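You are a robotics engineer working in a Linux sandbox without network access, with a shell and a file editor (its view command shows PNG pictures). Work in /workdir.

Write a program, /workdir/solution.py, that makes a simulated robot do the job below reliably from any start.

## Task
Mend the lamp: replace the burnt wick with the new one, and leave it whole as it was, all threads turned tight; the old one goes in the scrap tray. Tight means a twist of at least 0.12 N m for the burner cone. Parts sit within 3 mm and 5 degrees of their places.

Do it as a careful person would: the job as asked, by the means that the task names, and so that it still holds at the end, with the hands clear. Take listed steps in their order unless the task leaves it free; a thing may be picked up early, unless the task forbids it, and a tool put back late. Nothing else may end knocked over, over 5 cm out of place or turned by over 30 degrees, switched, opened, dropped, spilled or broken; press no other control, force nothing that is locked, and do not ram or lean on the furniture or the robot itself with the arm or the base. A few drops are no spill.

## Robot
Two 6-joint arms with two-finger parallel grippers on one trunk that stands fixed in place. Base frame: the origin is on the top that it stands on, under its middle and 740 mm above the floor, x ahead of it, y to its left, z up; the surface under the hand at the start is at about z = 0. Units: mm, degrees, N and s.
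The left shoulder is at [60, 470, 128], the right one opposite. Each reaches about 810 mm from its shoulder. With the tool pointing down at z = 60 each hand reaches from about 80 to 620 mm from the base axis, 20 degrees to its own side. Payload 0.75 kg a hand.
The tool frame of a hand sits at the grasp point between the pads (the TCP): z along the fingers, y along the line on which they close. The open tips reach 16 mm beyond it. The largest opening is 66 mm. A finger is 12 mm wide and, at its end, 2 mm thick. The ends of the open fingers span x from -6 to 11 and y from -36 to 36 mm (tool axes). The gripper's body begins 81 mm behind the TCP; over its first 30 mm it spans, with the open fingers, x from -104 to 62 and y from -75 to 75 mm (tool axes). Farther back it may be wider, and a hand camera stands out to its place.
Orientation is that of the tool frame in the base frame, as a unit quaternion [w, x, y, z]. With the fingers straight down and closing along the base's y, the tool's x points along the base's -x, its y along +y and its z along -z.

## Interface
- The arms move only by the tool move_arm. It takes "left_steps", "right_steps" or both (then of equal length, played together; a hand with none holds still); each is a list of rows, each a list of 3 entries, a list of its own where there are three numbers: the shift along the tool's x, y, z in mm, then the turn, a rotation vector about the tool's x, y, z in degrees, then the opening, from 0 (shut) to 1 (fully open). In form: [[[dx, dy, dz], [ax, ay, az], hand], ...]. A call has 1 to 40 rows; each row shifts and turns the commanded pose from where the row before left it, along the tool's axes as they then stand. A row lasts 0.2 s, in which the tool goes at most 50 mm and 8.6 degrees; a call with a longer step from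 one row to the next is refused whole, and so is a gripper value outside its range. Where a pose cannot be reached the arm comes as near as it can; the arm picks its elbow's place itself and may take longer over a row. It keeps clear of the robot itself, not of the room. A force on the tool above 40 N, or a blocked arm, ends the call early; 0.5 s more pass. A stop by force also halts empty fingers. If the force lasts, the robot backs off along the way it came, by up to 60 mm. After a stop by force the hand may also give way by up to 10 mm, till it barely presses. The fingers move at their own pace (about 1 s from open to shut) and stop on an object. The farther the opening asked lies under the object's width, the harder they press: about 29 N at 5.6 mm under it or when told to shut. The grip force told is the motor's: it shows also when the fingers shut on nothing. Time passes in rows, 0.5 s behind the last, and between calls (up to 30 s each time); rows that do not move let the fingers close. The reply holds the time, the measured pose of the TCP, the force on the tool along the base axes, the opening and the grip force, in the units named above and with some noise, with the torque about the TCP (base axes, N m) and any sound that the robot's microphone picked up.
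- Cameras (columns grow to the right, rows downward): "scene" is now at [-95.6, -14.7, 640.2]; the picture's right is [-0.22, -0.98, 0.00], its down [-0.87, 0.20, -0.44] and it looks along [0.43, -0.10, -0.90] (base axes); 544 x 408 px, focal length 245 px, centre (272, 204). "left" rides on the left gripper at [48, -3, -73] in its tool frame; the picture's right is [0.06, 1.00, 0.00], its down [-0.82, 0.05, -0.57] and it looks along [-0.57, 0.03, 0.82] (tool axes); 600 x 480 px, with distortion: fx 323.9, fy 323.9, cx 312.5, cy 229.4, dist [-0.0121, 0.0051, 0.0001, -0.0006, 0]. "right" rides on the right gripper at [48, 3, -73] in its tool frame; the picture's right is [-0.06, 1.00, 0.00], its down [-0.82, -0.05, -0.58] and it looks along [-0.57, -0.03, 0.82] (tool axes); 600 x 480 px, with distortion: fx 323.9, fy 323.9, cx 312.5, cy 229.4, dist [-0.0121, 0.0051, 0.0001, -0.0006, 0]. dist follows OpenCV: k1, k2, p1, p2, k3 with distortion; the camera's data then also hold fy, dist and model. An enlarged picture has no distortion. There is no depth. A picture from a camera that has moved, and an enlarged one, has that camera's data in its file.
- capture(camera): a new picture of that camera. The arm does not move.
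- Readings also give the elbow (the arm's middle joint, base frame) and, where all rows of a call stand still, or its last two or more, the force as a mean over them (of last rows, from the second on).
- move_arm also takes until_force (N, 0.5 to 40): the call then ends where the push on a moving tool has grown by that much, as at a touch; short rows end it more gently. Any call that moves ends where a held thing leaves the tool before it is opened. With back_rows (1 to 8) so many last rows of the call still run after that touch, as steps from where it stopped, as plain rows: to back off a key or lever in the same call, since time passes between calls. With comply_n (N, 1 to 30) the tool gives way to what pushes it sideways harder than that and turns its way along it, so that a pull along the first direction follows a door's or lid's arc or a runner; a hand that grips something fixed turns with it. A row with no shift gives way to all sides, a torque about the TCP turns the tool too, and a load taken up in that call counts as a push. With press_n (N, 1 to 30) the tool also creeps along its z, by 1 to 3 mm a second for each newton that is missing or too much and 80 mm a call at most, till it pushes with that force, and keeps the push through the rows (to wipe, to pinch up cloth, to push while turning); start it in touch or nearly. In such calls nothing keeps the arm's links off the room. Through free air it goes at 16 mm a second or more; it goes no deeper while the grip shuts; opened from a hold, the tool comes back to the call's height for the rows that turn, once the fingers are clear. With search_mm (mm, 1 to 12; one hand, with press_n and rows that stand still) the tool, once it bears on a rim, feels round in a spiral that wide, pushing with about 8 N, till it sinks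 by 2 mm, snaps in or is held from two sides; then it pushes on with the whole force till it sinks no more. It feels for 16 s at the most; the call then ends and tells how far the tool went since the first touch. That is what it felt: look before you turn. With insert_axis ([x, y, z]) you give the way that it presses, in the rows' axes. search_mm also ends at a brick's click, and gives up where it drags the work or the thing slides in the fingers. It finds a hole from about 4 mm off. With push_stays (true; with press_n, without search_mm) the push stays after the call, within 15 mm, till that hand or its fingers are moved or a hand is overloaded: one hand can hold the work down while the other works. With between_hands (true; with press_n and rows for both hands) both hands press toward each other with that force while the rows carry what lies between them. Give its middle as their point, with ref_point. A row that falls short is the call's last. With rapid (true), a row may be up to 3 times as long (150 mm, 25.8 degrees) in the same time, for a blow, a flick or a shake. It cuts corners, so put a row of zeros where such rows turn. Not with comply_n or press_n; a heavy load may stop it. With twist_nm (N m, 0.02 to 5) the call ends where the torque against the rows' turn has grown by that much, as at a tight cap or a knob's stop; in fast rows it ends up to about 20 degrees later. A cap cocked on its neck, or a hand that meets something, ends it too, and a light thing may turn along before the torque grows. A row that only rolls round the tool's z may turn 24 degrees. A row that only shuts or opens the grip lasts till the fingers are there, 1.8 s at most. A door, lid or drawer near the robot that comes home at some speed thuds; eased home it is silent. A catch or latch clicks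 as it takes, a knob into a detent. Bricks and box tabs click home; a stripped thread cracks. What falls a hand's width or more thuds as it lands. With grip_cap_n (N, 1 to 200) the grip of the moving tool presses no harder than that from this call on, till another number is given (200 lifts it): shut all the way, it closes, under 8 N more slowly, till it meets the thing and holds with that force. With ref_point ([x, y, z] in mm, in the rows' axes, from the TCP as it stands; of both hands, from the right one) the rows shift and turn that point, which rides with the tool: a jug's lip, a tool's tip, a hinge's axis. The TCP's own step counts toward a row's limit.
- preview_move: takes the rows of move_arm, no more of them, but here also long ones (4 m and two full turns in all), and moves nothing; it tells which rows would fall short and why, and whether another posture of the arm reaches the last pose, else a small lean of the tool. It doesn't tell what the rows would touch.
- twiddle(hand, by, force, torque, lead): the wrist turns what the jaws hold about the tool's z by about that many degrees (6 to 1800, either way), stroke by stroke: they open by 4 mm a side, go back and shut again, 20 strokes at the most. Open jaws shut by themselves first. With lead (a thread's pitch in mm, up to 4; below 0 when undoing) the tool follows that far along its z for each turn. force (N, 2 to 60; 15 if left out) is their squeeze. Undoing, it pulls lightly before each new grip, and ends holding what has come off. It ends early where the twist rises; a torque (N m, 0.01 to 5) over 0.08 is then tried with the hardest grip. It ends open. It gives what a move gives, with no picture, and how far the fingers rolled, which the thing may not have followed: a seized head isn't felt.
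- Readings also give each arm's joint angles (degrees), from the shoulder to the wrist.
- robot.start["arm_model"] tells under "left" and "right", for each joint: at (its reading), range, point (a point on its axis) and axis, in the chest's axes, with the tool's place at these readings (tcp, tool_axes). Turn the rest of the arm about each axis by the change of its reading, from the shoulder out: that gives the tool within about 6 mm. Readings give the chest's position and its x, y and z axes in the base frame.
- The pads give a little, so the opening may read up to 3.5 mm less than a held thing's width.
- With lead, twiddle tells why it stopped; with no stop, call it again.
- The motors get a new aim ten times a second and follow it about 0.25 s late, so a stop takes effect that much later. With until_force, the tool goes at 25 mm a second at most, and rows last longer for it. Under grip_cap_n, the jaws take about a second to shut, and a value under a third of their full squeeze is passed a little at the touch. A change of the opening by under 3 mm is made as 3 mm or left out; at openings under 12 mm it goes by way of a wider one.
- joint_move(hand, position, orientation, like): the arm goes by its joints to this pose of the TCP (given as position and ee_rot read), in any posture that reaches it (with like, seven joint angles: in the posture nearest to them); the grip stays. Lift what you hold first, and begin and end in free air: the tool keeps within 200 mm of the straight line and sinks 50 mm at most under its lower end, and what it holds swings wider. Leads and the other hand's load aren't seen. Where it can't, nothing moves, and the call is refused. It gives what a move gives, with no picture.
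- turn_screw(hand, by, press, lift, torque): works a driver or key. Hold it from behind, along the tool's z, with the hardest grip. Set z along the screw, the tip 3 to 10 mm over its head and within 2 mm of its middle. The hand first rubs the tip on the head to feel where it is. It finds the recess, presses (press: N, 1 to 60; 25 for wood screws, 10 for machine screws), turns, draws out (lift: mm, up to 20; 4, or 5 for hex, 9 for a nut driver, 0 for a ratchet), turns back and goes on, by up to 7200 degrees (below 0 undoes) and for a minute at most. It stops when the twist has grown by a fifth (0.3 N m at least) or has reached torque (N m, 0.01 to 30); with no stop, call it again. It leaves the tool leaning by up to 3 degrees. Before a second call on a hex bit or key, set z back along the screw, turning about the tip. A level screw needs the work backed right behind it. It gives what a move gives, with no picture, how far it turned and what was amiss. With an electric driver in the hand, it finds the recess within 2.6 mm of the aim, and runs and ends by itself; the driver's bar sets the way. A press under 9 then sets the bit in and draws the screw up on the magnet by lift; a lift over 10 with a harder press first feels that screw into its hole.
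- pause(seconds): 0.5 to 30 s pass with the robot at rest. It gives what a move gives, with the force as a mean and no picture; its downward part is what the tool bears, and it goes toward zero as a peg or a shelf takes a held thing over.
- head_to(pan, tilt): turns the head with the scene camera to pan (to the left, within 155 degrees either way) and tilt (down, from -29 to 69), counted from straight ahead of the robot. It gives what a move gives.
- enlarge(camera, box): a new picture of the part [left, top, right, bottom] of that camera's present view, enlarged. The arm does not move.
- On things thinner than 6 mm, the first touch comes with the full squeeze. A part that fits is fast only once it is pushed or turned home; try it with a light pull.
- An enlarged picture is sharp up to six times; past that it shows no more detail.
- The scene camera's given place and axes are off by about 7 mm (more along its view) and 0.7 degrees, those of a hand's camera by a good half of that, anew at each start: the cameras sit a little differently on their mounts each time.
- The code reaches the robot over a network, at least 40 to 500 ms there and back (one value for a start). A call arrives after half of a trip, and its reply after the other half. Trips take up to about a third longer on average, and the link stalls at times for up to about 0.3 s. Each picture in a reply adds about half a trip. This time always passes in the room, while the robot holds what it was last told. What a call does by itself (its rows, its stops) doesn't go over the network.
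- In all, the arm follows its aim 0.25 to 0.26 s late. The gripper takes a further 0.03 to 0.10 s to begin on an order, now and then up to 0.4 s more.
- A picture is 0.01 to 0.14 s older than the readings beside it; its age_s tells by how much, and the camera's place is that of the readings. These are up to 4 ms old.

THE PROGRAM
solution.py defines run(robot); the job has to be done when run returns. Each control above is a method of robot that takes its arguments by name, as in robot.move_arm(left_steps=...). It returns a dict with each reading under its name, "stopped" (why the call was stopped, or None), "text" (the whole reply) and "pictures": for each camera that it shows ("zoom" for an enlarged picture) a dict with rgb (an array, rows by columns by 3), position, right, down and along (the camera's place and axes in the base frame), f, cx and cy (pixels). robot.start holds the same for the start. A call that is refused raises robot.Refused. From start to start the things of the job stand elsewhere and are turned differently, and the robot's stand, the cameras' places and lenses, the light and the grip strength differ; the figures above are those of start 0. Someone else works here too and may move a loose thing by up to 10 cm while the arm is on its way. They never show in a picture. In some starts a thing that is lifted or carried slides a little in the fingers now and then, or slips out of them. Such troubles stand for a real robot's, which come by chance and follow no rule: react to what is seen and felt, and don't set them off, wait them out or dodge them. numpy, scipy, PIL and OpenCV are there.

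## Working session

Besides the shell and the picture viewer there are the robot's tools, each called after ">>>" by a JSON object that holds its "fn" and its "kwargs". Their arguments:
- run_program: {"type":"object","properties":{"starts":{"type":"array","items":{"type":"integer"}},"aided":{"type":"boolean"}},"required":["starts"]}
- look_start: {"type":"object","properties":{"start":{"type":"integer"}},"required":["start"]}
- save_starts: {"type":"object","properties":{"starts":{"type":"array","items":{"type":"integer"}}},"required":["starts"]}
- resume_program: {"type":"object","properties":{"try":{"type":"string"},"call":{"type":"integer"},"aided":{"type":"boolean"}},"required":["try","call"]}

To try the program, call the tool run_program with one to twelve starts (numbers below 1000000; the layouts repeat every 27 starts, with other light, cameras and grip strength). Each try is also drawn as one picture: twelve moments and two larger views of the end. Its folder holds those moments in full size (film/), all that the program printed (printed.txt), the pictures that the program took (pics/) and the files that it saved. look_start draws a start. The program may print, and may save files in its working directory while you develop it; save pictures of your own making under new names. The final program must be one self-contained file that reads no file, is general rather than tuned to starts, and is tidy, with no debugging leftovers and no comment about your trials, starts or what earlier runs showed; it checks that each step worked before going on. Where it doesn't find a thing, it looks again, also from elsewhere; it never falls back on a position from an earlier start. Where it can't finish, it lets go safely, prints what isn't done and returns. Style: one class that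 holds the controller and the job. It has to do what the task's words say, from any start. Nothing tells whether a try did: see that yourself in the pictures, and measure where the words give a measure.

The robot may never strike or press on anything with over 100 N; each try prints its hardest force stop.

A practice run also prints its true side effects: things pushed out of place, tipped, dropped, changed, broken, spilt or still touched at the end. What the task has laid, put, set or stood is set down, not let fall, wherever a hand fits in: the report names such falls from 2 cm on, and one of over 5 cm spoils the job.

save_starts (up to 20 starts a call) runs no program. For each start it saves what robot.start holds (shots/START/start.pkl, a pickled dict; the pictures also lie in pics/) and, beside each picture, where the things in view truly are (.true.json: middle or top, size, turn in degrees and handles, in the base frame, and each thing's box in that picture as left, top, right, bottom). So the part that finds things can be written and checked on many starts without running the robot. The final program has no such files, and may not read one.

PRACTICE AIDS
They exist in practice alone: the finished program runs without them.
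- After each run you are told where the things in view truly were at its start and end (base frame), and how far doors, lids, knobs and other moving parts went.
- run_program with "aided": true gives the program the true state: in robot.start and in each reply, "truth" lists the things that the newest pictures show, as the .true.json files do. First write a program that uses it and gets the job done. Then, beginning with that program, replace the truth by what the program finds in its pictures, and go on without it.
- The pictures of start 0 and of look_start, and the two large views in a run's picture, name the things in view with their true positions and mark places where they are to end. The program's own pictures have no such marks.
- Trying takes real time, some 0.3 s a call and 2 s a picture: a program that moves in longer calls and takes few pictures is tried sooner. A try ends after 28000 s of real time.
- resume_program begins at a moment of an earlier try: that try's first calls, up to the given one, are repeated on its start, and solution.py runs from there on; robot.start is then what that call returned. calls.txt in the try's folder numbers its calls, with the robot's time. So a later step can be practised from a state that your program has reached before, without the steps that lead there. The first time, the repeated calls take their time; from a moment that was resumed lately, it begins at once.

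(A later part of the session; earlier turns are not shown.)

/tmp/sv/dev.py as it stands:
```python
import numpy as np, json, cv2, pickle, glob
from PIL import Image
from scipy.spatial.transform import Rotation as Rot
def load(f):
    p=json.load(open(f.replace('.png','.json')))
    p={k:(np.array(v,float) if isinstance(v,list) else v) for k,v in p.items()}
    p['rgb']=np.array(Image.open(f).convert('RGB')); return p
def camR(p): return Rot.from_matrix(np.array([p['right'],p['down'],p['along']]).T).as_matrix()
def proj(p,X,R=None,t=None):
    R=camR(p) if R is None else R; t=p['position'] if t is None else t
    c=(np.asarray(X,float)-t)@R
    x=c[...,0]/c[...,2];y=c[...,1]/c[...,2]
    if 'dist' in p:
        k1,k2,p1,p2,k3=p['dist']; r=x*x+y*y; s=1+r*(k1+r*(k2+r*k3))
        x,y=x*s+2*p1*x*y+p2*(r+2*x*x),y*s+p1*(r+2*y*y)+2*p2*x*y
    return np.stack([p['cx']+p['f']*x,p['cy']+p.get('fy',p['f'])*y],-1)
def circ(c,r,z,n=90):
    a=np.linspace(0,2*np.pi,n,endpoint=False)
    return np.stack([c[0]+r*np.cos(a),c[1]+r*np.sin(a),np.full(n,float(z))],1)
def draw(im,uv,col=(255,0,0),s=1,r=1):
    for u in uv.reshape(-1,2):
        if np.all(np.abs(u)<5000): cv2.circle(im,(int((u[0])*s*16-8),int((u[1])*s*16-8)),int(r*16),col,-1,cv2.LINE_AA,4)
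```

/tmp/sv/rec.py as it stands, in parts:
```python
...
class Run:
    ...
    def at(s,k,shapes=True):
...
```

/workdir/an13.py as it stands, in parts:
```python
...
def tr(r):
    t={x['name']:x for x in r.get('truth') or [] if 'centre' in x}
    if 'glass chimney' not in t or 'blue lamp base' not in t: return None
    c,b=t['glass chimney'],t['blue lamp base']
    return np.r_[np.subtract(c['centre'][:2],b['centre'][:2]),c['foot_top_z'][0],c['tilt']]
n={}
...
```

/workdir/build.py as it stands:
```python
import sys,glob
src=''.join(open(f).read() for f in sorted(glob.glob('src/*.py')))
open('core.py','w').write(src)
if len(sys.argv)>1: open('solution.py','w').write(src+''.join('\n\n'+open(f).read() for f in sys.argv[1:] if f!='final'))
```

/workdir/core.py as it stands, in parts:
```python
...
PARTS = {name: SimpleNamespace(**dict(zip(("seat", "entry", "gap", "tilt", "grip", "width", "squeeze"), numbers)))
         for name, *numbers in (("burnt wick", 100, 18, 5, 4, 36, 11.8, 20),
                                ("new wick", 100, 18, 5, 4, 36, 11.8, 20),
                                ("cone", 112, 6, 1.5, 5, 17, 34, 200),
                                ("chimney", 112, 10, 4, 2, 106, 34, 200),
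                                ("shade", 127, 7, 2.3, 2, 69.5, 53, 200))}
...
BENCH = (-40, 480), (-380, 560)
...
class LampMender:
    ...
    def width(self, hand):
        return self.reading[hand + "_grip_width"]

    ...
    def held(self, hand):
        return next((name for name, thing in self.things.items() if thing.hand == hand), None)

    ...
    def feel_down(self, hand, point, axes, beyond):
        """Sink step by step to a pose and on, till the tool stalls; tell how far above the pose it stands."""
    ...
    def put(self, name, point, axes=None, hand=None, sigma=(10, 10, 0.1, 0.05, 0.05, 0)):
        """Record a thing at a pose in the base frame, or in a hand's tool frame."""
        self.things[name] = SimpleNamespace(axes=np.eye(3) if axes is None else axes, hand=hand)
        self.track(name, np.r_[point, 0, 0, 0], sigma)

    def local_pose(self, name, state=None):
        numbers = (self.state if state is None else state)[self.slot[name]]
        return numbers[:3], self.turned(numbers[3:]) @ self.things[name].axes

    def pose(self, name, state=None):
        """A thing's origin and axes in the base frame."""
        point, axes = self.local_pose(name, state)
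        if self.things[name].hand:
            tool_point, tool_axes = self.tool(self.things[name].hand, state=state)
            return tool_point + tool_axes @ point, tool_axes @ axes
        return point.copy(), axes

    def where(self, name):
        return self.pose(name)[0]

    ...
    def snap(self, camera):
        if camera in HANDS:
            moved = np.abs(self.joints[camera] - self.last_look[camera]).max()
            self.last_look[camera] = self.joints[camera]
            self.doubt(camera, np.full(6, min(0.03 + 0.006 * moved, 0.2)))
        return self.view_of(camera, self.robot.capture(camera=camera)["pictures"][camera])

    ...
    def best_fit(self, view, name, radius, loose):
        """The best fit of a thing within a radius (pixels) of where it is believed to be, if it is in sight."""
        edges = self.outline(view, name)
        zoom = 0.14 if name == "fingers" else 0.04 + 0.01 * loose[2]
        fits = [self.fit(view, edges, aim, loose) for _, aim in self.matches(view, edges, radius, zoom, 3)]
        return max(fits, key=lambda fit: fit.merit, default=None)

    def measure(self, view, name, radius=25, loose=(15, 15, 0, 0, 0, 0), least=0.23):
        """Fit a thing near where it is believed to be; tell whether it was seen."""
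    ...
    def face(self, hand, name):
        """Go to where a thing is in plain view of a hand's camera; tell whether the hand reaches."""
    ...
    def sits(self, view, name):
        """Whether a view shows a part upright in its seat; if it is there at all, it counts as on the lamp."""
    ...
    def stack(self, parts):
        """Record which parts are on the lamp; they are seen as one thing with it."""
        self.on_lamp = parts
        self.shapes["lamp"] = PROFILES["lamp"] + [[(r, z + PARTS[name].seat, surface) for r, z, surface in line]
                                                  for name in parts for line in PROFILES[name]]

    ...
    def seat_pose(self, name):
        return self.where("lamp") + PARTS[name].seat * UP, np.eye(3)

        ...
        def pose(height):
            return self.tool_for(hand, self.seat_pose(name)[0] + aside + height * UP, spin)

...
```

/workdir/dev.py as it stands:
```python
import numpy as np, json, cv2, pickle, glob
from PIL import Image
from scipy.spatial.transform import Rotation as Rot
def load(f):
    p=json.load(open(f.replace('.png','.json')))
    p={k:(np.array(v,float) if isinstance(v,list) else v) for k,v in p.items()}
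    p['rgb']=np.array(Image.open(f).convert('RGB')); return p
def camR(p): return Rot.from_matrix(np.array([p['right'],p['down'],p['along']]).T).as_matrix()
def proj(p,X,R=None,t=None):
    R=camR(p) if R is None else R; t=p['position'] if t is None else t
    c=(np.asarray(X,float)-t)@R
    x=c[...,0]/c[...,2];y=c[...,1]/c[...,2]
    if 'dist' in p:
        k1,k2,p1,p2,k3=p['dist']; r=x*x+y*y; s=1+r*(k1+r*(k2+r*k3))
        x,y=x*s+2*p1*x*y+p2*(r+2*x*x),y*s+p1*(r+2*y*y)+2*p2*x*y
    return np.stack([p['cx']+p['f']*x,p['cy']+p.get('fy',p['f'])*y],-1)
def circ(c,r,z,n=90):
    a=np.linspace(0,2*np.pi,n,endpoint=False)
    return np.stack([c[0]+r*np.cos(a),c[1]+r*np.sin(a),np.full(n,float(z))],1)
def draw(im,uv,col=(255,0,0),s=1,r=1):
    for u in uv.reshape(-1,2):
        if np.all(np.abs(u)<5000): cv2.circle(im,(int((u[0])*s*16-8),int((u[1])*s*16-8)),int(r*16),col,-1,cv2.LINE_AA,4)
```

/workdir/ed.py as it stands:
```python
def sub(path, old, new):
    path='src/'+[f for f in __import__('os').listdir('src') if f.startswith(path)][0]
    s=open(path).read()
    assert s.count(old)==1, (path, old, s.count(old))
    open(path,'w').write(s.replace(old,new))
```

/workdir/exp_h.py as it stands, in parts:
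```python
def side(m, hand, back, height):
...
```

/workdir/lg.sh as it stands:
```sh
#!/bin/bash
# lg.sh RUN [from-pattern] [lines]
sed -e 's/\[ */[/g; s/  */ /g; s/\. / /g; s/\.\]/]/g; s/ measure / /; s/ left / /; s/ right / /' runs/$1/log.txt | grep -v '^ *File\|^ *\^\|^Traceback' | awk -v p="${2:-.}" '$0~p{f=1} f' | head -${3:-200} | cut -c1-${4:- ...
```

>>> {"fn": "run_program", "kwargs": {"starts": [250,249,247,242,246,20,12,251], "aided": true}}

```text
start 250: the program ran to its end; ended at 434 s after 268 calls; force stops 0; side effects: none; picture: runs/038_start250/film.png
truly, at the start (base frame, mm): blue lamp base middle [75.0, 218.0, 67.0], turned -164.0 degrees; new wick middle [106.0, 54.0, 26.0], turned 117.0 degrees; glass chimney middle [75.0, 218.0, 175.0], turned -164.0 degrees; lamp shade middle [75.0, 218.0, 165.0], turned -164.0 degrees; scrap tray top [128.0, -160.0, 4.0], turned 84.0 degrees; leaflet middle [373.0, 464.0, 133.0], turned -102.0 degrees
truly, at the end (base frame, mm): blue lamp base middle [74.0, 217.0, 67.0], turned -163.0 degrees; new wick middle [106.0, 54.0, 26.0], turned 117.0 degrees; glass chimney middle [74.0, 218.0, 175.0], turned -165.0 degrees; lamp shade middle [72.0, 223.0, 169.0], turned 176.0 degrees; scrap tray top [128.0, -160.0, 4.0], turned 84.0 degrees; leaflet middle [373.0, 464.0, 133.0], turned -102.0 degrees; scrap tray middle [128.0, -160.0, 11.0], turned 84.0 degrees
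finished c268 t434

start 249: the program ran to its end; ended at 485 s after 288 calls; force stops 0; side effects: none; picture: runs/038_start249/film.png
truly, at the start (base frame, mm): blue lamp base middle [258.0, -47.0, 67.0], turned -20.0 degrees; new wick middle [138.0, 126.0, 26.0], turned 43.0 degrees; glass chimney middle [258.0, -47.0, 175.0], turned -20.0 degrees; lamp shade middle [258.0, -47.0, 165.0], turned -20.0 degrees; scrap tray top [217.0, -242.0, 4.0], turned -102.0 degrees; leaflet middle [450.0, 367.0, 133.0], turned -97.0 degrees; scrap tray middle [217.0, -242.0, 11.0], turned -102.0 degrees
truly, at the end (base frame, mm): blue lamp base middle [258.0, -47.0, 67.0], turned -20.0 degrees; new wick middle [138.0, 126.0, 26.0], turned 43.0 degrees; glass chimney middle [259.0, -46.0, 175.0], turned -20.0 degrees; lamp shade middle [258.0, -43.0, 169.0], turned -14.0 degrees; scrap tray top [217.0, -242.0, 4.0], turned -102.0 degrees; scrap tray middle [217.0, -242.0, 11.0], turned -102.0 degrees; leaflet middle [450.0, 367.0, 133.0], turned -97.0 degrees
finished c288 t485

start 247: the program ran to its end; ended at 451 s after 272 calls; force stops 0; side effects: none; picture: runs/038_start247/film.png
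truly, at the start (base frame, mm): blue lamp base middle [17.0, 138.0, 67.0], turned -91.0 degrees; new wick middle [138.0, -140.0, 8.0], turned -3.0 degrees; glass chimney middle [17.0, 138.0, 175.0], turned -91.0 degrees; lamp shade middle [17.0, 138.0, 165.0], turned -91.0 degrees; burner cone middle [17.0, 138.0, 128.0], turned -91.0 degrees; scrap tray top [195.0, 175.0, 4.0], turned -176.0 degrees; leaflet middle [445.0, 413.0, 133.0], turned -76.0 degrees; scrap tray middle [195.0, 175.0, 11.0], turned -176.0 degrees
truly, at the end (base frame, mm): blue lamp base middle [17.0, 138.0, 67.0], turned -91.0 degrees; new wick middle [138.0, -140.0, 8.0], turned -3.0 degrees; glass chimney middle [17.0, 137.0, 175.0], turned -91.0 degrees; lamp shade middle [19.0, 135.0, 169.0], turned -123.0 degrees; burner cone middle [17.0, 138.0, 128.0], turned -91.0 degrees; scrap tray top [195.0, 175.0, 4.0], turned -176.0 degrees; scrap tray middle [195.0, 175.0, 11.0], turned -176.0 degrees; leaflet middle [445.0, 413.0, 133.0], turned -76.0 degrees
finished c272 t450

start 242: the program ran to its end; ended at 451 s after 291 calls; force stops 0; side effects: none; picture: runs/038_start242/film.png
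truly, at the start (base frame, mm): blue lamp base middle [190.0, 59.0, 67.0], turned -137.0 degrees; new wick middle [177.0, -66.0, 26.0], turned 72.0 degrees; glass chimney middle [190.0, 59.0, 175.0], turned -137.0 degrees; lamp shade middle [190.0, 59.0, 165.0], turned -137.0 degrees; burner cone middle [190.0, 59.0, 128.0], turned -137.0 degrees; scrap tray top [200.0, -174.0, 4.0], turned -63.0 degrees; scrap tray middle [200.0, -174.0, 11.0], turned -63.0 degrees; leaflet middle [382.0, 422.0, 133.0], turned -77.0 degrees
truly, at the end (base frame, mm): blue lamp base middle [191.0, 59.0, 67.0], turned -138.0 degrees; new wick middle [177.0, -66.0, 26.0], turned 72.0 degrees; glass chimney middle [190.0, 59.0, 175.0], turned -138.0 degrees; lamp shade middle [189.0, 56.0, 169.0], turned -103.0 degrees; scrap tray top [200.0, -174.0, 4.0], turned -63.0 degrees; leaflet middle [382.0, 422.0, 133.0], turned -77.0 degrees; scrap tray middle [200.0, -174.0, 11.0], turned -63.0 degrees
finished c291 t451

start 246: the program ran to its end; ended at 501 s after 287 calls; force stops 0; side effects: none; picture: runs/038_start246/film.png
truly, at the start (base frame, mm): blue lamp base middle [160.0, 154.0, 67.0], turned -29.0 degrees; new wick middle [121.0, -37.0, 26.0], turned 77.0 degrees; glass chimney middle [160.0, 154.0, 175.0], turned -29.0 degrees; lamp shade middle [160.0, 154.0, 165.0], turned -29.0 degrees; scrap tray top [195.0, -222.0, 4.0], turned -101.0 degrees; leaflet middle [457.0, 319.0, 133.0], turned -102.0 degrees; scrap tray middle [195.0, -222.0, 11.0], turned -101.0 degrees
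truly, at the end (base frame, mm): blue lamp base middle [159.0, 153.0, 67.0], turned -29.0 degrees; new wick middle [121.0, -37.0, 26.0], turned 77.0 degrees; glass chimney middle [158.0, 153.0, 175.0], turned -28.0 degrees; lamp shade middle [157.0, 152.0, 169.0], turned 1.0 degrees; scrap tray top [195.0, -222.0, 4.0], turned -101.0 degrees; leaflet middle [457.0, 319.0, 133.0], turned -102.0 degrees; scrap tray middle [195.0, -222.0, 11.0], turned -101.0 degrees
finished c287 t501

start 20: the program ran to its end; ended at 560 s after 291 calls; force stops 0; side effects: none; picture: runs/038_start20/film.png
truly, at the start (base frame, mm): blue lamp base middle [188.0, -4.0, 67.0], turned -59.0 degrees; new wick middle [173.0, 135.0, 26.0], turned -91.0 degrees; glass chimney middle [188.0, -4.0, 175.0], turned -59.0 degrees; lamp shade middle [188.0, -4.0, 165.0], turned -59.0 degrees; scrap tray top [122.0, -192.0, 4.0], turned -82.0 degrees; scrap tray middle [122.0, -192.0, 11.0], turned -82.0 degrees
truly, at the end (base frame, mm): blue lamp base middle [187.0, -4.0, 67.0], turned -59.0 degrees; new wick middle [173.0, 135.0, 26.0], turned -91.0 degrees; glass chimney middle [188.0, -4.0, 175.0], turned -59.0 degrees; lamp shade middle [187.0, -3.0, 168.0], turned -52.0 degrees; scrap tray top [122.0, -192.0, 4.0], turned -82.0 degrees; scrap tray middle [122.0, -192.0, 11.0], turned -82.0 degrees; leaflet middle [331.0, 515.0, 133.0], turned -87.0 degrees
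finished c291 t559

start 12: the program ran to its end; ended at 234 s after 125 calls; force stops 1, the hardest at 40 N; side effects: lamp chimney is still touched; picture: runs/038_start12/film.png
truly, at the start (base frame, mm): blue lamp base middle [116.0, 199.0, 67.0], turned -34.0 degrees; new wick middle [271.0, 16.0, 26.0], turned 176.0 degrees; glass chimney middle [116.0, 199.0, 175.0], turned -34.0 degrees; lamp shade middle [116.0, 199.0, 165.0], turned -34.0 degrees; scrap tray top [59.0, -206.0, 4.0], turned -67.0 degrees; leaflet middle [333.0, 273.0, 133.0], turned -93.0 degrees
truly, at the end (base frame, mm): blue lamp base middle [117.0, 199.0, 67.0], turned -33.0 degrees; new wick middle [271.0, 16.0, 26.0], turned 176.0 degrees; glass chimney middle [116.0, 200.0, 184.0], turned -35.0 degrees; lamp shade middle [116.0, 195.0, 169.0], turned -41.0 degrees; burner cone middle [117.0, 199.0, 128.0], turned -33.0 degrees; burnt wick middle [117.0, 199.0, 126.0], turned -33.0 degrees; scrap tray top [59.0, -206.0, 4.0], turned -67.0 degrees; leaflet middle [333.0, 273.0, 133.0], turned -93.0 degrees; scrap tray middle [59.0, -206.0, 11.0], turned -67.0 degrees
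FAILED c125 t233 LookupError('lamp', 'or something else has stopped the left hand')

start 251: the program ran to its end; ended at 484 s after 284 calls; force stops 0; side effects: none; picture: runs/038_start251/film.png
truly, at the start (base frame, mm): blue lamp base middle [26.0, 134.0, 67.0], turned -72.0 degrees; glass chimney middle [26.0, 134.0, 175.0], turned -72.0 degrees; lamp shade middle [26.0, 134.0, 165.0], turned -72.0 degrees; burner cone middle [26.0, 134.0, 128.0], turned -72.0 degrees; scrap tray top [201.0, -198.0, 4.0], turned -75.0 degrees; leaflet middle [332.0, 429.0, 133.0], turned -94.0 degrees; scrap tray middle [201.0, -198.0, 11.0], turned -75.0 degrees
truly, at the end (base frame, mm): blue lamp base middle [28.0, 134.0, 67.0], turned -75.0 degrees; new wick middle [127.0, 142.0, 26.0], turned -42.0 degrees; glass chimney middle [28.0, 134.0, 175.0], turned -75.0 degrees; lamp shade middle [29.0, 138.0, 169.0], turned -74.0 degrees; scrap tray top [201.0, -198.0, 4.0], turned -75.0 degrees; leaflet middle [332.0, 429.0, 133.0], turned -94.0 degrees; scrap tray middle [201.0, -198.0, 11.0], turned -75.0 degrees
finished c284 t483
```

```bash
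cd /workdir && cp final_037.py solution.py; for r in runs/038_*; do grep -h "LAG\|AFTER" $r/log.txt | sed -e 's/\[ */[/g; s/  */ /g; s/\. / /g; s/\.\]/]/g; s/yaw [-0-9.]*//g; s/true //g' | awk -v r=${r#runs/038_start} '/LAG/{l=$2; a=$4" "$5} /AFTER/{printf "%s lag %s %s %s %s t%s | %s %s\n", r, l, $2,$3,$4,$6,$8,$9}' | paste -sd';' | sed "s/;${r#runs/038_start} /; /g"; done; ./lg.sh 038_start12 "cycle 2" 34 170 | sed -e 's/ shot [0-9]* rec [0-9]*//; s/ Tz [-0-9.]*//'
```

```text
12 lag 0.0 [119 198] z127 t0 | [117 199]; lag -0.1 [117 198] z127 t0 | [117 199]
20 lag -0.3 [189 -5] z127 t0 | [188 -4]; lag -0.1 [186 -4] z127 t0 | [188 -4]; lag 6.9 [185 -4] z126 t4 | [187 -4]; lag 0.1 [187 -6] z127 t0 | [187 -4]; lag 0.2 [188 -6] z127 t0 | [187 -4]; lag 4.6 [187 -3] z126 t4 | [187 -4]
242 lag 0.5 [191 58] z127 t0 | [191 59]; lag 6.2 [190 59] z126 t4 | [191 59]; lag 3.8 [189 61] z126 t4 | [191 59]; lag 6.1 [191 58] z127 t0 | [191 59]; lag -0.3 [189 60] z127 t0 | [191 59]; lag 6.8 [189 56] z125 t6 | [191 59]
246 lag -0.2 [159 156] z127 t0 | [160 154]; lag 0.0 [159 154] z127 t0 | [160 154]; lag 0.8 [157 153] z127 t0 | [159 154]; lag 5.3 [159 153] z127 t0 | [159 153]; lag -0.3 [157 153] z127 t0 | [159 153]; lag 6.1 [157 152] z125 t5 | [159 153]
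247 lag 3.3 [15 139] z126 t4 | [17 138]; lag 0.1 [17 137] z127 t0 | [17 138]; lag 5.3 [17 136] z127 t0 | [17 138]; lag 4.5 [17 137] z127 t0 | [17 137]; lag -0.2 [16 137] z127 t0 | [17 137]; lag 6.0 [19 135] z125 t6 | [17 138]
249 lag 5.8 [259 -47] z127 t0 | [258 -47]; lag 0.3 [259 -47] z127 t0 | [258 -47]; lag 8.7 [263 -42] z120 t9 | [258 -47]; lag -0.4 [260 -48] z127 t0 | [258 -47]; lag 0.1 [259 -47] z127 t0 | [258 -47]; lag 6.9 [258 -43] z125 t6 | [258 -47]
250 lag 7.2 [74 218] z126 t4 | [75 218]; lag 2.6 [74 219] z126 t5 | [75 218]; lag 4.0 [74 221] z125 t6 | [75 218]; lag 1.7 [75 216] z127 t0 | [75 218]; lag 2.6 [73 218] z127 t0 | [74 218]; lag 3.1 [72 223] z121 t8 | [74 217]
251 lag 6.9 [25 135] z125 t4 | [26 134]; lag 0.2 [27 134] z127 t0 | [26 134]; lag 6.0 [27 131] z125 t6 | [26 134]; lag 0.6 [29 133] z127 t0 | [28 135]; lag -0.0 [27 135] z127 t0 | [28 134]; lag 6.1 [29 138] z124 t6 | [28 134]
===== cycle 2 4.5
 grasp 0.0 z [0.0, -0.0, -1.0] hover 63 lift 122
 c108 t201 travel tcp [123.2 193.8 269.5] err [2.5 -1.3 -0.5] F [2.1, -12.6, 7.5] w 65.5 q [-77 -14 97 1 98 -0]
 c109 t201 lamp ok m0.58 q0.59 s1 [120.3 197.4 0 ] d[0.1 0.3 -0 ] true [117 199] z0 tilt 0 yaw -33.0
 c110 t202 move*1 tcp [119.6 194.8 269.7] err [-1.2 -0.6 -0.3] F [3.8, -10.6, 8.2] w 65.5 q [-77 -15 98 1 98 -0]
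 c111 t202 lamp ok m0.59 q0.59 s0 [120.3 197.4 0 ] d[0 0 -0] true [117 199] z0 tilt 0 yaw -33.0
 c114 t208 move*2 tcp [121.2 195.3 206.4] err [0.4 -0.1 -0.1] F [-0.6, -0.6, 5.8] w 65.5 q [-77 -15 110 1 86 -1]
 c115 t208 lamp ok m0.53 q0.53 s0 [120.3 197.2 0 ] d[-0 -0.1 -0 ] true [117 199] z0 tilt 0 yaw -33.0
 relax: F [-0.6, -0.6, 5.8] moved [0.1 0.1 -0.3]
 c117 t212 squeeze 26.8 tcp [122 196.1 205.6] F [0.6, -2.8, 0.7] w 53.1 q [-77 -15 110 1 86 -1]
 !! call 118 move_arm | stopped in row 7 (left hand): the held thing the tool; the commanded pose is now the measured one | left joints allow a turn about the tool's z of
 c118 t214 move*1 tcp [121.1 197.3 253.7] err [-0.9 1.3 -73.9] F [0.4, 1.8, -2.0] w 32.7 q [-77 -15 101 0 95 0]
 c119 t220 travel tcp [67 399.1 251.2] err [1 -1 1.2] F [3.1, -5.5, 10.3] w 32.7 q [-85 -56 125 1 110 -8]
 c120 t220 lamp ok m0.50 q0.50 s1 [120.3 197.4 0 ] d[-0 44.1 -0 ] true [117 199] z0 tilt 0 yaw -33.0
 choose 0.0 [120.6 195.8 205.6] z [-0.0, 0.0, -1.0]
 c121 t227 travel tcp [120.9 194.5 320.7] err [0.3 -1.3 -7 ] F [3.5, -12.0, 8.5] w 32.7 q [-77 -11 85 1 109 5]
 c122 t227 shade NO m0.05 q0.11 s21 [119.9 197.9 242.1] d[0 0 0] inhand [1.5 0 78.6] rot [0 0] true [116 195] z173 tilt 9 yaw -43.0
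 c124 t230 move*2 tcp [119.7 196.3 328.3] err [-0.9 0.5 0.6] F [-0.7, -4.3, -6.4] w 32.7 q [-78 -12 84 1 109 4]
 !! call 125 move_arm | stopped in row 16 (left hand): the force on the tool passed its limit at 40 N (the readings are from after the stop); the commanded pose is now th
 m.move(hand, *pose(part.entry + 8), step=8, within=1.0, tip=tip)
 ~~~~~~^^^^^^^^^^^^^^^^^^^^^^^^^^^^^^^^^^^^^^^^^^^^^^^^^^^^^^^^^^
 n = len(self.robot.log); r = super().move(hand, point, *a, **k); self.tell(hand, 'move*%d' % (len(self.robot.log) - n), point); return r
 ~~~~~~~~~~~~^^^^^^^^^^^^^^^^^^^^^^
 raise LookupError("lamp", f"or something else has stopped the {hand} hand")
LookupError: ('lamp', 'or something else has stopped the hand')
```

```bash
cd /workdir && python3 build.py && cat > h1.py <<'E'
from rec import *
import sys
res={}
for d in sorted(glob.glob('runs/038_*')):
    R=Run(d[5:])
    for k,r in enumerate(R.recs):
        if r['what']!='check': continue
        tag,cyc,lag=r['args']
        last=[x for x in R.recs if x['what']=='check' and x['args'][1]==cyc][-1]
        t=last['truth']['lamp shade']; bad=t['tilt']>=2
        m,v,_=R.at(k); 
        if tag=='top':
            a=m.sits(v,'shade'); res.setdefault(('old',bad),[]).append(a); m,v,_=R.at(k)
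        m.put('shade',*m.seat_pose('shade'),sigma=(0,)*6)
        ok=m.measure(v,'lamp',40)
        m.put('shade',*m.seat_pose('shade'),sigma=(0,)*6)
        f=m.best_fit(v,'shade',16,(3,3,3,4,4,0))
        if not f: print(d,tag,cyc,'none'); continue
        dl=(f.state-m.state)[m.slot['shade']]
        res.setdefault((tag,bad),[]).append((np.hypot(*dl[:2]),dl[2],np.hypot(*dl[3:5]),f.merit,ok,t['tilt']))
for k in sorted(res):
    if k[0]=='old': print(k,sum(res[k]),'accepted of',len(res[k])); continue
    A=np.array(res[k],float); print(k,len(A),'lamp seen',A[:,4].sum())
    for i,n in enumerate(('xy','z','tilt','merit')): print('   ',n,np.sort(A[:,i]).round(1 if i<3 else 2))
E
python3 h1.py
```

```text
('far', False) 27 lamp seen 27.0
    xy [0.4 0.6 0.6 0.7 1.2 1.2 1.2 1.3 1.4 1.4 1.5 1.6 1.6 1.8 1.8 1.8 1.8 1.9 2.  2.  2.4 2.5 2.7 3.  3.2 3.3 3.3]
    z [-1.3 -1.2 -1.  -1.  -0.9 -0.9 -0.9 -0.8 -0.6 -0.5 -0.5 -0.4 -0.4 -0.3 -0.3 -0.3 -0.3 -0.3 -0.2 -0.2 -0.2 -0.2 -0.1 -0.  -0.   0.1  0.2]
    tilt [0.2 0.3 0.3 0.3 0.4 0.4 0.5 0.5 0.5 0.5 0.5 0.5 0.6 0.6 0.6 0.6 0.6 0.6 0.6 0.7 0.7 0.7 0.8 0.8 0.8 0.9 1. ]
    merit [0.6  0.61 0.61 0.63 0.66 0.68 0.68 0.68 0.68 0.69 0.69 0.69 0.69 0.69 0.7  0.71 0.71 0.71 0.71 0.72 0.72 0.72 0.72 0.72 0.72 0.74 0.77]
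('far', True) 17 lamp seen 17.0
    xy [1.1 1.2 2.3 2.4 2.9 2.9 3.  3.5 3.5 3.8 4.4 4.8 5.7 6.  6.2 6.3 7.9]
    z [2.7 2.7 2.8 2.8 2.9 2.9 3.  3.  3.2 3.2 3.2 3.2 4.  4.1 4.2 4.8 5.1]
    tilt [3.6 3.7 3.9 3.9 4.  4.  4.  4.6 4.9 5.  5.2 5.7 5.9 6.  6.3 7.7 9.2]
    merit [0.51 0.54 0.58 0.6  0.6  0.63 0.63 0.64 0.64 0.67 0.67 0.68 0.69 0.69 0.7  0.71 0.72]
('near', False) 27 lamp seen 27.0
    xy [0.4 0.4 0.6 0.6 0.6 0.7 0.9 1.  1.1 1.2 1.2 1.2 1.4 1.5 1.6 1.6 1.7 1.7 1.9 1.9 2.  2.1 2.2 2.5 2.6 2.6 2.9]
    z [-1.1 -1.  -0.9 -0.8 -0.6 -0.6 -0.5 -0.5 -0.5 -0.5 -0.5 -0.5 -0.4 -0.3 -0.3 -0.3 -0.3 -0.2 -0.2 -0.2 -0.2 -0.2 -0.1 -0.1 -0.1 -0.1 -0.1]
    tilt [0.3 0.3 0.3 0.4 0.4 0.4 0.5 0.5 0.5 0.5 0.6 0.6 0.6 0.6 0.6 0.7 0.7 0.7 0.7 0.7 0.7 0.8 0.8 0.8 0.8 0.8 0.9]
    merit [0.65 0.66 0.66 0.66 0.68 0.68 0.68 0.68 0.68 0.69 0.69 0.69 0.7  0.71 0.71 0.71 0.71 0.71 0.72 0.72 0.72 0.72 0.73 0.73 0.73 0.74 0.74]
('near', True) 17 lamp seen 17.0
    xy [1.7 1.8 2.2 2.9 3.2 3.3 3.4 3.4 3.7 3.7 4.4 5.7 5.8 6.1 6.1 6.5 9.1]
    z [-2.8  2.6  2.8  2.8  2.9  3.1  3.1  3.1  3.1  3.1  3.2  3.3  3.3  3.7  3.8  4.2  5.2]
    tilt [3.5 3.7 3.8 3.9 3.9 3.9 4.  4.5 4.8 4.9 5.2 5.3 5.9 6.  6.2 7.8 9.1]
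    merit [0.58 0.6  0.62 0.63 0.63 0.66 0.67 0.67 0.67 0.68 0.69 0.69 0.7  0.7  0.7  0.71 0.72]
('old', False) 27 accepted of 27
('old', True) 2 accepted of 17
('top', False) 27 lamp seen 27.0
    xy [0.1 0.1 0.2 0.3 0.5 0.5 0.5 0.5 0.5 0.5 0.5 0.7 0.7 0.7 0.7 0.8 0.9 1.  1.  1.  1.2 1.3 1.4 1.6 1.6 1.7 2.5]
    z [-1.1 -1.1 -0.7 -0.5 -0.4 -0.4 -0.4 -0.2 -0.2 -0.1 -0.1 -0.1 -0.  -0.   0.   0.1  0.1  0.2  0.2  0.2  0.2  0.2  0.3  0.3  0.4  0.4  0.4]
    tilt [0.  0.1 0.1 0.1 0.1 0.1 0.2 0.2 0.2 0.2 0.2 0.2 0.2 0.2 0.2 0.2 0.2 0.2 0.2 0.3 0.3 0.3 0.3 0.3 0.4 0.4 0.5]
    merit [0.72 0.72 0.72 0.72 0.73 0.73 0.73 0.73 0.74 0.74 0.74 0.74 0.74 0.75 0.75 0.75 0.75 0.75 0.75 0.75 0.75 0.76 0.76 0.76 0.76 0.77 0.79]
('top', True) 17 lamp seen 17.0
    xy [1.  1.5 2.4 2.7 2.9 3.  3.1 3.4 3.6 3.6 3.7 4.6 4.7 4.7 4.9 5.2 8. ]
    z [-2.6  1.   3.   3.   3.2  3.3  3.3  3.4  3.5  3.7  3.7  3.9  3.9  4.1  4.1  4.2  5. ]
    tilt [1.7 3.4 3.7 3.8 3.9 3.9 3.9 4.  4.1 4.6 4.8 5.  5.3 5.4 5.4 5.9 8.4]
    merit [0.35 0.61 0.65 0.66 0.66 0.67 0.67 0.68 0.68 0.69 0.7  0.7  0.7  0.71 0.71 0.72 0.75]
```

```bash
cd /workdir && cat > h2.py <<'E'
from rec import *
import sys
res={}
TRUE = {'cone': 'burner cone', 'chimney': 'glass chimney', 'shade': 'lamp shade'}
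def B(m,v,name,loose,rad):
    m.stack([o for o in m.on_lamp if o!=name])
    m.put(name,*m.seat_pose(name),sigma=(0,)*6)
    ok=m.measure(v,'lamp',40)
    m.put(name,*m.seat_pose(name),sigma=(0,)*6)
    f=m.best_fit(v,name,rad,loose)
    if not f: return (0,0,0,0,ok)
    dl=(f.state-m.state)[m.slot[name]]
    return (np.hypot(*dl[:2]),dl[2],np.hypot(*dl[3:5]),f.merit,ok)
for d in sorted(glob.glob('runs/03[126]_*')):
    try: R=Run(d[5:])
    except Exception: continue
    for k,r in enumerate(R.recs):
        if r['what']!='sits': continue
        name=r['args'][0]
        t=r['truth'].get(TRUE.get(name,name)); b=r['truth'].get('blue lamp base')
        if not t: continue
        off=np.linalg.norm(np.subtract(t['centre'][:2],b['centre'][:2]))
        cls='good' if off<3.5 and t['tilt']<3 and abs(t['foot_top_z'][0]-PARTS[name].seat)<2.5 else 'bad' if off<20 and t['centre'][2]>90 else 'absent'
        try: m,v,_=R.at(k)
        except Exception as e: continue
        res.setdefault((name,cls,'B'),[]).append(B(m,v,name,(3,3,3,4,4,0),16))
        m,v,_=R.at(k)
        res.setdefault((name,cls,'b'),[]).append(B(m,v,name,(1.5,1.5,1.5,1.5,1.5,0),12))
for d in sorted(glob.glob('runs/038_*')):
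    R=Run(d[5:])
    for k,r in enumerate(R.recs):
        th=r['self']['things'].get('shade')
        if r['what']=='measure' and r['args'][0]=='lamp' and r['args'][1][:1]==(24,) and th is not None and th.hand:
            m,v,_=R.at(k); res.setdefault(('shade','absent far','B'),[]).append(B(m,v,'shade',(3,3,3,4,4,0),16))
for k in sorted(res):
    A=np.array(res[k],float); print(k,len(A),'lamp seen',int(A[:,4].sum()),' | '.join('%s %s'%(n,np.percentile(A[:,i],[0,10,50,90,100]).round(1 if i<3 else 2)) for i,n in enumerate(('xy','z','tilt','merit')) if i))
E
python3 h2.py
```

```text
('burnt wick', 'bad', 'B') 1 lamp seen 1 z [-0.7 -0.7 -0.7 -0.7 -0.7] | tilt [4. 4. 4. 4. 4.] | merit [0.36 0.36 0.36 0.36 0.36]
('burnt wick', 'bad', 'b') 1 lamp seen 1 z [-0.2 -0.2 -0.2 -0.2 -0.2] | tilt [2.5 2.5 2.5 2.5 2.5] | merit [0.36 0.36 0.36 0.36 0.36]
('burnt wick', 'good', 'B') 1 lamp seen 1 z [0.1 0.1 0.1 0.1 0.1] | tilt [6.2 6.2 6.2 6.2 6.2] | merit [0.35 0.35 0.35 0.35 0.35]
('burnt wick', 'good', 'b') 1 lamp seen 1 z [0.2 0.2 0.2 0.2 0.2] | tilt [3.9 3.9 3.9 3.9 3.9] | merit [0.34 0.34 0.34 0.34 0.34]
('chimney', 'absent', 'B') 5 lamp seen 5 z [0.3 0.3 1.2 6.  7.8] | tilt [1.1 1.4 2.3 3.  3.3] | merit [0.1  0.11 0.12 0.14 0.15]
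('chimney', 'absent', 'b') 5 lamp seen 5 z [-2.5 -2.5 -0.5  1.5  2. ] | tilt [0.3 0.4 0.5 0.9 0.9] | merit [0.09 0.1  0.12 0.15 0.17]
('chimney', 'good', 'B') 23 lamp seen 23 z [0.  0.2 0.4 0.7 0.8] | tilt [0.1 0.2 0.3 0.6 1.3] | merit [0.42 0.44 0.48 0.53 0.54]
('chimney', 'good', 'b') 23 lamp seen 23 z [0.  0.1 0.3 0.6 0.6] | tilt [0.1 0.2 0.3 0.6 1.2] | merit [0.41 0.43 0.48 0.53 0.54]
('cone', 'absent', 'B') 14 lamp seen 14 z [-6.  -5.1 -2.7 -0.8  1.4] | tilt [ 5.   6.5  9.3 11.6 11.9] | merit [0.18 0.18 0.22 0.24 0.41]
('cone', 'absent', 'b') 14 lamp seen 14 z [-2.5 -2.3 -1.1 -1.   0.1] | tilt [1.8 2.2 3.  3.5 3.8] | merit [0.12 0.13 0.17 0.2  0.38]
('cone', 'bad', 'B') 2 lamp seen 2 z [0.  0.1 0.4 0.7 0.8] | tilt [0.1 0.4 1.6 2.7 3. ] | merit [0.66 0.66 0.67 0.68 0.68]
('cone', 'bad', 'b') 2 lamp seen 2 z [0.1 0.2 0.3 0.4 0.4] | tilt [0.1 0.2 0.5 0.8 0.9] | merit [0.66 0.66 0.67 0.68 0.68]
('cone', 'good', 'B') 26 lamp seen 26 z [-0.5 -0.   0.8  1.5  2. ] | tilt [2.7 3.2 5.8 7.3 9.4] | merit [0.4  0.45 0.51 0.55 0.57]
('cone', 'good', 'b') 26 lamp seen 26 z [-0.2  0.   0.5  1.   1.3] | tilt [0.8 1.  1.9 2.6 3.6] | merit [0.37 0.45 0.5  0.54 0.58]
('new wick', 'absent', 'B') 3 lamp seen 3 z [-2.4 -1.8  0.4  0.8  0.9] | tilt [ 3.6  3.7  3.9  9.4 10.8] | merit [0.17 0.17 0.2  0.27 0.29]
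('new wick', 'absent', 'b') 3 lamp seen 3 z [-0.3 -0.3 -0.2  0.2  0.3] | tilt [0.2 0.2 0.3 0.3 0.3] | merit [0.13 0.13 0.15 0.17 0.17]
('new wick', 'good', 'B') 31 lamp seen 31 z [0.  4.  5.3 8.1 8.7] | tilt [0.  0.4 1.  2.2 3.1] | merit [0.   0.46 0.52 0.55 0.56]
('new wick', 'good', 'b') 31 lamp seen 31 z [0.  1.9 2.6 3.6 3.9] | tilt [0.  0.4 0.8 1.1 1.4] | merit [0.   0.34 0.46 0.51 0.52]
('shade', 'absent', 'B') 1 lamp seen 1 z [-4.3 -4.3 -4.3 -4.3 -4.3] | tilt [0.3 0.3 0.3 0.3 0.3] | merit [0.21 0.21 0.21 0.21 0.21]
('shade', 'absent', 'b') 1 lamp seen 1 z [-0.2 -0.2 -0.2 -0.2 -0.2] | tilt [0.7 0.7 0.7 0.7 0.7] | merit [0.15 0.15 0.15 0.15 0.15]
('shade', 'absent far', 'B') 45 lamp seen 44 z [-11.8  -9.3  -3.1   1.3   6.8] | tilt [0.3 1.1 2.1 3.7 8.2] | merit [0.09 0.1  0.12 0.16 0.18]
('shade', 'good', 'B') 24 lamp seen 23 z [-3.  -0.7 -0.3  0.3  0.3] | tilt [0.  0.1 0.3 0.6 0.8] | merit [0.68 0.7  0.75 0.78 0.8 ]
('shade', 'good', 'b') 24 lamp seen 23 z [-2.3 -0.6 -0.2  0.2  0.3] | tilt [0.1 0.1 0.3 0.6 0.7] | merit [0.68 0.69 0.75 0.78 0.78]
```

```bash
cd /workdir && python3 - <<'E'
from ed import sub
sub('b','''            if name and self.width(hand) < 0.6 * PARTS[name].width:
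''','''            if name and self.width(hand) < max(0.6 * PARTS[name].width, PARTS[name].width - 12):
''')
sub('e','''        """See how a hand holds its load and return the view."""
        view = self.snap(hand)
        self.measure(view, self.held(hand), 25, loose=(3, 0, 6, 0, 3, 0))
        return view
''','''        """See how a hand holds its load, which may have slid in the fingers, and return the view."""
        view = self.snap(hand)
        if not self.measure(view, self.held(hand), 25, loose=(3, 0, 6, 0, 3, 0)):
            self.measure(view, self.held(hand), 50, loose=(3, 0, 15, 0, 3, 0), least=0.35)
        return view
''')
sub('e','''        costs = 0.1 * crowded.mean(0) + 0.2 * crowded.max(0) + 0.01 * np.linalg.norm(shifts, axis=1)
''','''        costs = 0.1 * crowded.mean(0) + 0.2 * crowded.max(0) + 0.01 * np.linalg.norm(shifts, axis=1)
        costs += self.brink(feet)
''')
sub('d','''    def clearance(self, hand,''','''    @staticmethod
    def brink(points):
        """What speaks against having a part at points near the table's edge, over which it could roll."""
        return 0.03 * np.maximum(BENCH[0][0] + 220 - points[:, 0], 0)

    def clearance(self, hand,''')
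sub('e','''        costs = 0.1 * np.maximum(wanted_room - room, 0) + 0.003 * np.linalg.norm(spots - self.where("lamp"), axis=1)
''','''        costs = 0.1 * np.maximum(wanted_room - room, 0) + 0.003 * np.linalg.norm(spots - self.where("lamp"), axis=1)
        costs += self.brink(spots)
''')
sub('e','''        """Go to where a thing is in plain view of a hand's camera; tell whether the hand reaches."""
        height = 190 if name == "tray" else self.top(name) + (90 if name == "lamp" else 45)
        back, height = (210, 250) if self.held(hand) == "shade" else (15, height)
''','''        """Go to where a thing is in plain view of a hand's camera; tell whether the hand reaches.

        The shade hides the lamp from above, so with it the lamp is looked at from the side.
        """
        back, height = 15, 190 if name == "tray" else self.top(name) + (90 if name == "lamp" else 45)
        if name == "lamp" and "shade" in (self.held(hand), *self.on_lamp):
            back, height = 210, 250
''')
sub('e','''        others = [other for other in self.on_lamp if other != name]
        self.stack(others + [name])
        self.measure(view, "lamp", 40)
        self.stack(others)
        self.put(name, *self.seat_pose(name), sigma=(0,) * 6)
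        found = self.best_fit(view, name, 12, (1.5, 1.5, 1.5, 1.5, 1.5, 0))
        del self.things[name]
        if not found or found.merit < 0.23:
            return False
        self.stack(others + [name])
        return np.linalg.norm(found.state[self.slot[name]][3:5]) < PARTS[name].tilt
''','''        others = self.parts_but(name)
        radius, slack, least = (16, 3.5, 0.35) if name == "shade" else (12, 1.5, 0.23)
        self.stack(others)
        self.put(name, *self.seat_pose(name))
        self.measure(view, "lamp", 40)
        self.put(name, *self.seat_pose(name), sigma=(0,) * 6)
        found = self.best_fit(view, name, radius, (slack,) * 5 + (0,))
        del self.things[name]
        if not found or found.merit < least:
            return False
        self.stack(others + [name])
        return np.linalg.norm(found.state[self.slot[name]][3:5]) < PARTS[name].tilt

    def inspect_seat(self, hand, name):
        """Like sits, from a place with a plain view of the lamp and clear of the part if it is there."""
        self.stack(self.parts_but(name) + [name])
        self.face(hand, "lamp")
        return self.sits(self.snap(hand), name)
''')
sub('e','''    def top(self, name):
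''','''    def parts_but(self, name):
        return [other for other in self.on_lamp if other != name]

    def top(self, name):
''')
sub('e','''for other in self.on_lamp if other != name])

    def seat_pose''','''for other in self.parts_but(name)])

    def seat_pose''')
sub('e','''        self.stack([other for other in self.on_lamp if other != name])
''','''        self.stack(self.parts_but(name))
''')
sub('e','''        upright = self.sits(self.snap(hand), name)
        if name not in self.on_lamp and self.face(hand, "lamp"):
            upright = self.sits(self.snap(hand), name)
''','''        upright = name != "shade" and self.sits(self.snap(hand), name)
        if name not in self.on_lamp:
            upright = self.inspect_seat(hand, name)
''')
sub('e','''            self.face(self.lamp_hand, "lamp")
            self.sits(self.snap(self.lamp_hand), name)
''','''            self.inspect_seat(self.lamp_hand, name)
''')
sub('e','''        if self.feel_down(hand, *pose(rest), 5 if name == "cone" else 8) < part.gap * (1 + 0.12 * attempt):
''','''        if self.feel_down(hand, *pose(rest), 5 if name == "cone" else 8) < part.gap * (1 + 0.1 * attempt):
''')
E
python3 build.py && cat > h3.py <<'E'
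from rec import *
res={}
TRUE = {'cone': 'burner cone', 'chimney': 'glass chimney', 'shade': 'lamp shade'}
for d in sorted(glob.glob('runs/038_*')):
    R=Run(d[5:])
    for k,r in enumerate(R.recs):
        if r['what']=='check' and r['args'][0]=='far':
            m,v,_=R.at(k); a=m.sits(v,'shade'); res.setdefault(('shade far',r['truth']['lamp shade']['tilt']>=2),[]).append((a,'shade' in m.on_lamp))
for d in sorted(glob.glob('runs/03[126]_*')):
    try: R=Run(d[5:])
    except Exception: continue
    for k,r in enumerate(R.recs):
        if r['what']!='sits': continue
        name=r['args'][0]; t=r['truth'].get(TRUE.get(name,name)); b=r['truth'].get('blue lamp base')
        if not t: continue
        off=np.linalg.norm(np.subtract(t['centre'][:2],b['centre'][:2]))
        cls='good' if off<3.5 and t['tilt']<3 and abs(t['foot_top_z'][0]-PARTS[name].seat)<2.5 else 'bad' if off<20 and t['centre'][2]>90 else 'absent'
        m,v,_=R.at(k); a=m.sits(v,name); res.setdefault((name,cls),[]).append((a,name in m.on_lamp))
        if (cls=='good')!=a: print(d,k,name,cls,a,off,t['tilt'],t['foot_top_z'])
for k in sorted(res,key=str): print(k,len(res[k]),'accepted, seen:',np.sum(res[k],0))
R=Run('036_start227')
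for k,r in enumerate(R.recs):
    if r['what']=='measure' and r['args'][0]=='chimney' and r['call'] in(468,491):
        m,v,_=R.at(k); f=m.best_fit(v,'chimney',50,(3,0,15,0,3,0)); print(r['call'],f.merit,m.local_pose('chimney')[0],m.local_pose('chimney',f.state)[0],m.pose('chimney',f.state)[0],r['truth']['glass chimney']['foot_top_z'])
E
python3 h3.py
```

```text
runs/032_start14 74 cone bad True 0.0 0 [116.0, 148.0]
runs/032_start19 74 cone absent True 31.240998703626616 26 [111.0, 161.0]
runs/032_start23 86 burnt wick bad True 19.4164878389476 75 [108.0, 145.0]
runs/032_start25 74 cone bad True 0.0 0 [116.0, 148.0]
runs/036_start229 116 new wick good False 1.0 0 [100.0, 152.0]
('burnt wick', 'bad') 1 accepted, seen: [1 1]
('burnt wick', 'good') 1 accepted, seen: [1 1]
('chimney', 'absent') 5 accepted, seen: [0 0]
('chimney', 'good') 23 accepted, seen: [23 23]
('cone', 'absent') 14 accepted, seen: [1 1]
('cone', 'bad') 2 accepted, seen: [2 2]
('cone', 'good') 26 accepted, seen: [26 26]
('new wick', 'absent') 3 accepted, seen: [0 0]
('new wick', 'good') 31 accepted, seen: [30 30]
('shade far', False) 27 accepted, seen: [27 27]
('shade far', True) 17 accepted, seen: [ 0 17]
('shade', 'absent') 1 accepted, seen: [0 0]
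('shade', 'good') 24 accepted, seen: [24 24]
468 0.42284982497387386 [  2.52  -0.24 115.55] [  3.03  -0.29 134.1 ] [ 89.14  15.74 154.12] [155.0, 281.0]
491 0.36050057549304726 [  2.52  -0.24 115.55] [  0.82  -0.27 128.71] [ 93.88  12.87 161.93] [161.0, 289.0]
```

```bash
cd /workdir; export OMP_NUM_THREADS=1 OPENBLAS_NUM_THREADS=1; python3 fake.py $(seq 0 26) > f1.txt 2>&1; grep -v "^The lamp is mended" f1.txt | awk '{printf "%s %s %s calls:", $1,$2,$6; for(i=1;i<=NF;i++) if($i ~ /^@/) printf " %s",$i; print ""}'; cat forced.py; cat mkf.py | head -30
```

```text
0 ok 263 calls: @380,160 @180,280 @320,20
1 ok 269 calls: @260,-40 @160,300 @180,20 @100,0
2 ok 261 calls: @280,100 @240,240 @180,20
3 ok 258 calls: @240,320 @280,40 @240,-60
4 ok 290 calls: @240,340 @300,40 @180,40 @300,-140 @240,-60
5 ok 255 calls: @300,120 @200,300 @180,60
6 ok 261 calls: @380,-260 @380,-120 @100,-180
7 ok 253 calls: @240,160 @380,140 @240,20
8 ok 258 calls: @240,80 @380,100 @140,280
9 ok 254 calls: @260,80 @380,160 @380,40
10 ok 283 calls: @240,280 @360,60 @100,260 @300,-20
11 ok 274 calls: @200,240 @80,160 @360,20 @240,-60
12 ok 253 calls: @140,40 @180,340 @240,-60
13 ok 255 calls: @280,60 @200,340 @220,-40
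14 ok 256 calls: @320,120 @220,260 @280,-20
15 ok 266 calls: @340,120 @200,300 @220,180
16 ok 278 calls: @380,140 @160,280 @340,0 @240,-40
17 ok 255 calls: @320,140 @220,320 @240,20
18 ok 261 calls: @380,20 @120,280 @280,-40
19 ok 260 calls: @320,120 @180,280 @380,20
20 ok 259 calls: @300,-140 @340,-280 @360,-20
21 ok 271 calls: @320,140 @160,300 @320,0 @160,20
22 ok 260 calls: @340,80 @180,300 @240,160
23 ok 258 calls: @140,260 @380,120 @360,0
24 ok 259 calls: @200,60 @140,280 @320,0
25 ok 252 calls: @280,80 @240,340 @380,140
26 ok 265 calls: @360,80 @220,240 @100,220
FORCED = {(213, 139): [5, 6], (104, 139): [5, 6], (160, 154): [4, 6], (76, 189): [4, 6], (75, 218): [5, 6], (101, 147): [4, 5], (83, 153): [2, 5], (138, 105): [2, 6], (121, 164): [3, 5], (229, 91): [3, 6], (168, 216): [2, 7], (150, 156): [5, 7]}
from fake import *
F={}
for a in sys.argv[2:]:
    n,ks=a.split(':')
    for c in ('scene','left','right'):
        for t in json.load(open(f'shots/{int(n)%27}/pics/000_{c}.true.json'))['things']:
            if t['name']=='blue lamp base': F[tuple(int(round(v)) for v in t['centre'][:2])]=[int(k) for k in ks]
open('forced.py','w').write('FORCED = %r\n'%F); print(len(F))
```

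```bash
cd /workdir; grep -l FORCED *.py; cat exp_d.py
```

```text
exp_c.py
exp_d.py
forced.py
mkf.py
class Dropper(Dev):
    def bring(self, name, place):
        self.step = name, place
        return super().bring(name, place)

    def squeeze(self, hand, name):
        super().squeeze(hand, name)
        self.level = self.tool(hand)[0][2] + self.rng.uniform(35, 90)

    def follow(self, hand, path, *a, **k):
        name = self.held(hand)
        if name and self.step in self.todo and self.step[0] == name:
            rows = np.flatnonzero(self.tool(hand, np.array(path))[0][:, 2] > self.level)
            if len(rows):
                self.todo.remove(self.step)
                super().follow(hand, path[:rows[0] + 1], *a, rest=0)
                say('  DROP', name, 'at', self.tool(hand)[0]); print('DROP', *self.step)
                self.robot.move_arm(**{hand + '_steps': [[[0, 0, 0], [0, 0, 0], (PARTS[name].width + 8) / 66]] * 3})
                self.fingers(hand, 0)
        return super().follow(hand, path, *a, **k)

    def examine(self, name):
        r = super().examine(name)
        say('  EXAMINE', name, r, name in self.things and (self.middle(name), self.pose(name)[1][:, 2]), self.true_of(name)); return r


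def run(robot):
    m = Dropper(robot)
    m.rng = np.random.default_rng(int(robot.start['pictures']['scene']['rgb'].sum()))
    m.todo = [STEPS[k] for k in FORCED[tuple(int(round(v)) for v in m.robot.truth['blue lamp base']['centre'][:2])]]
    try:
        m.mend()
        print('finished', m.stamp())
    except Exception as e:
        say(traceback.format_exc()); print('FAILED', m.stamp(), repr(e))
    finally:
        m.dump()
```

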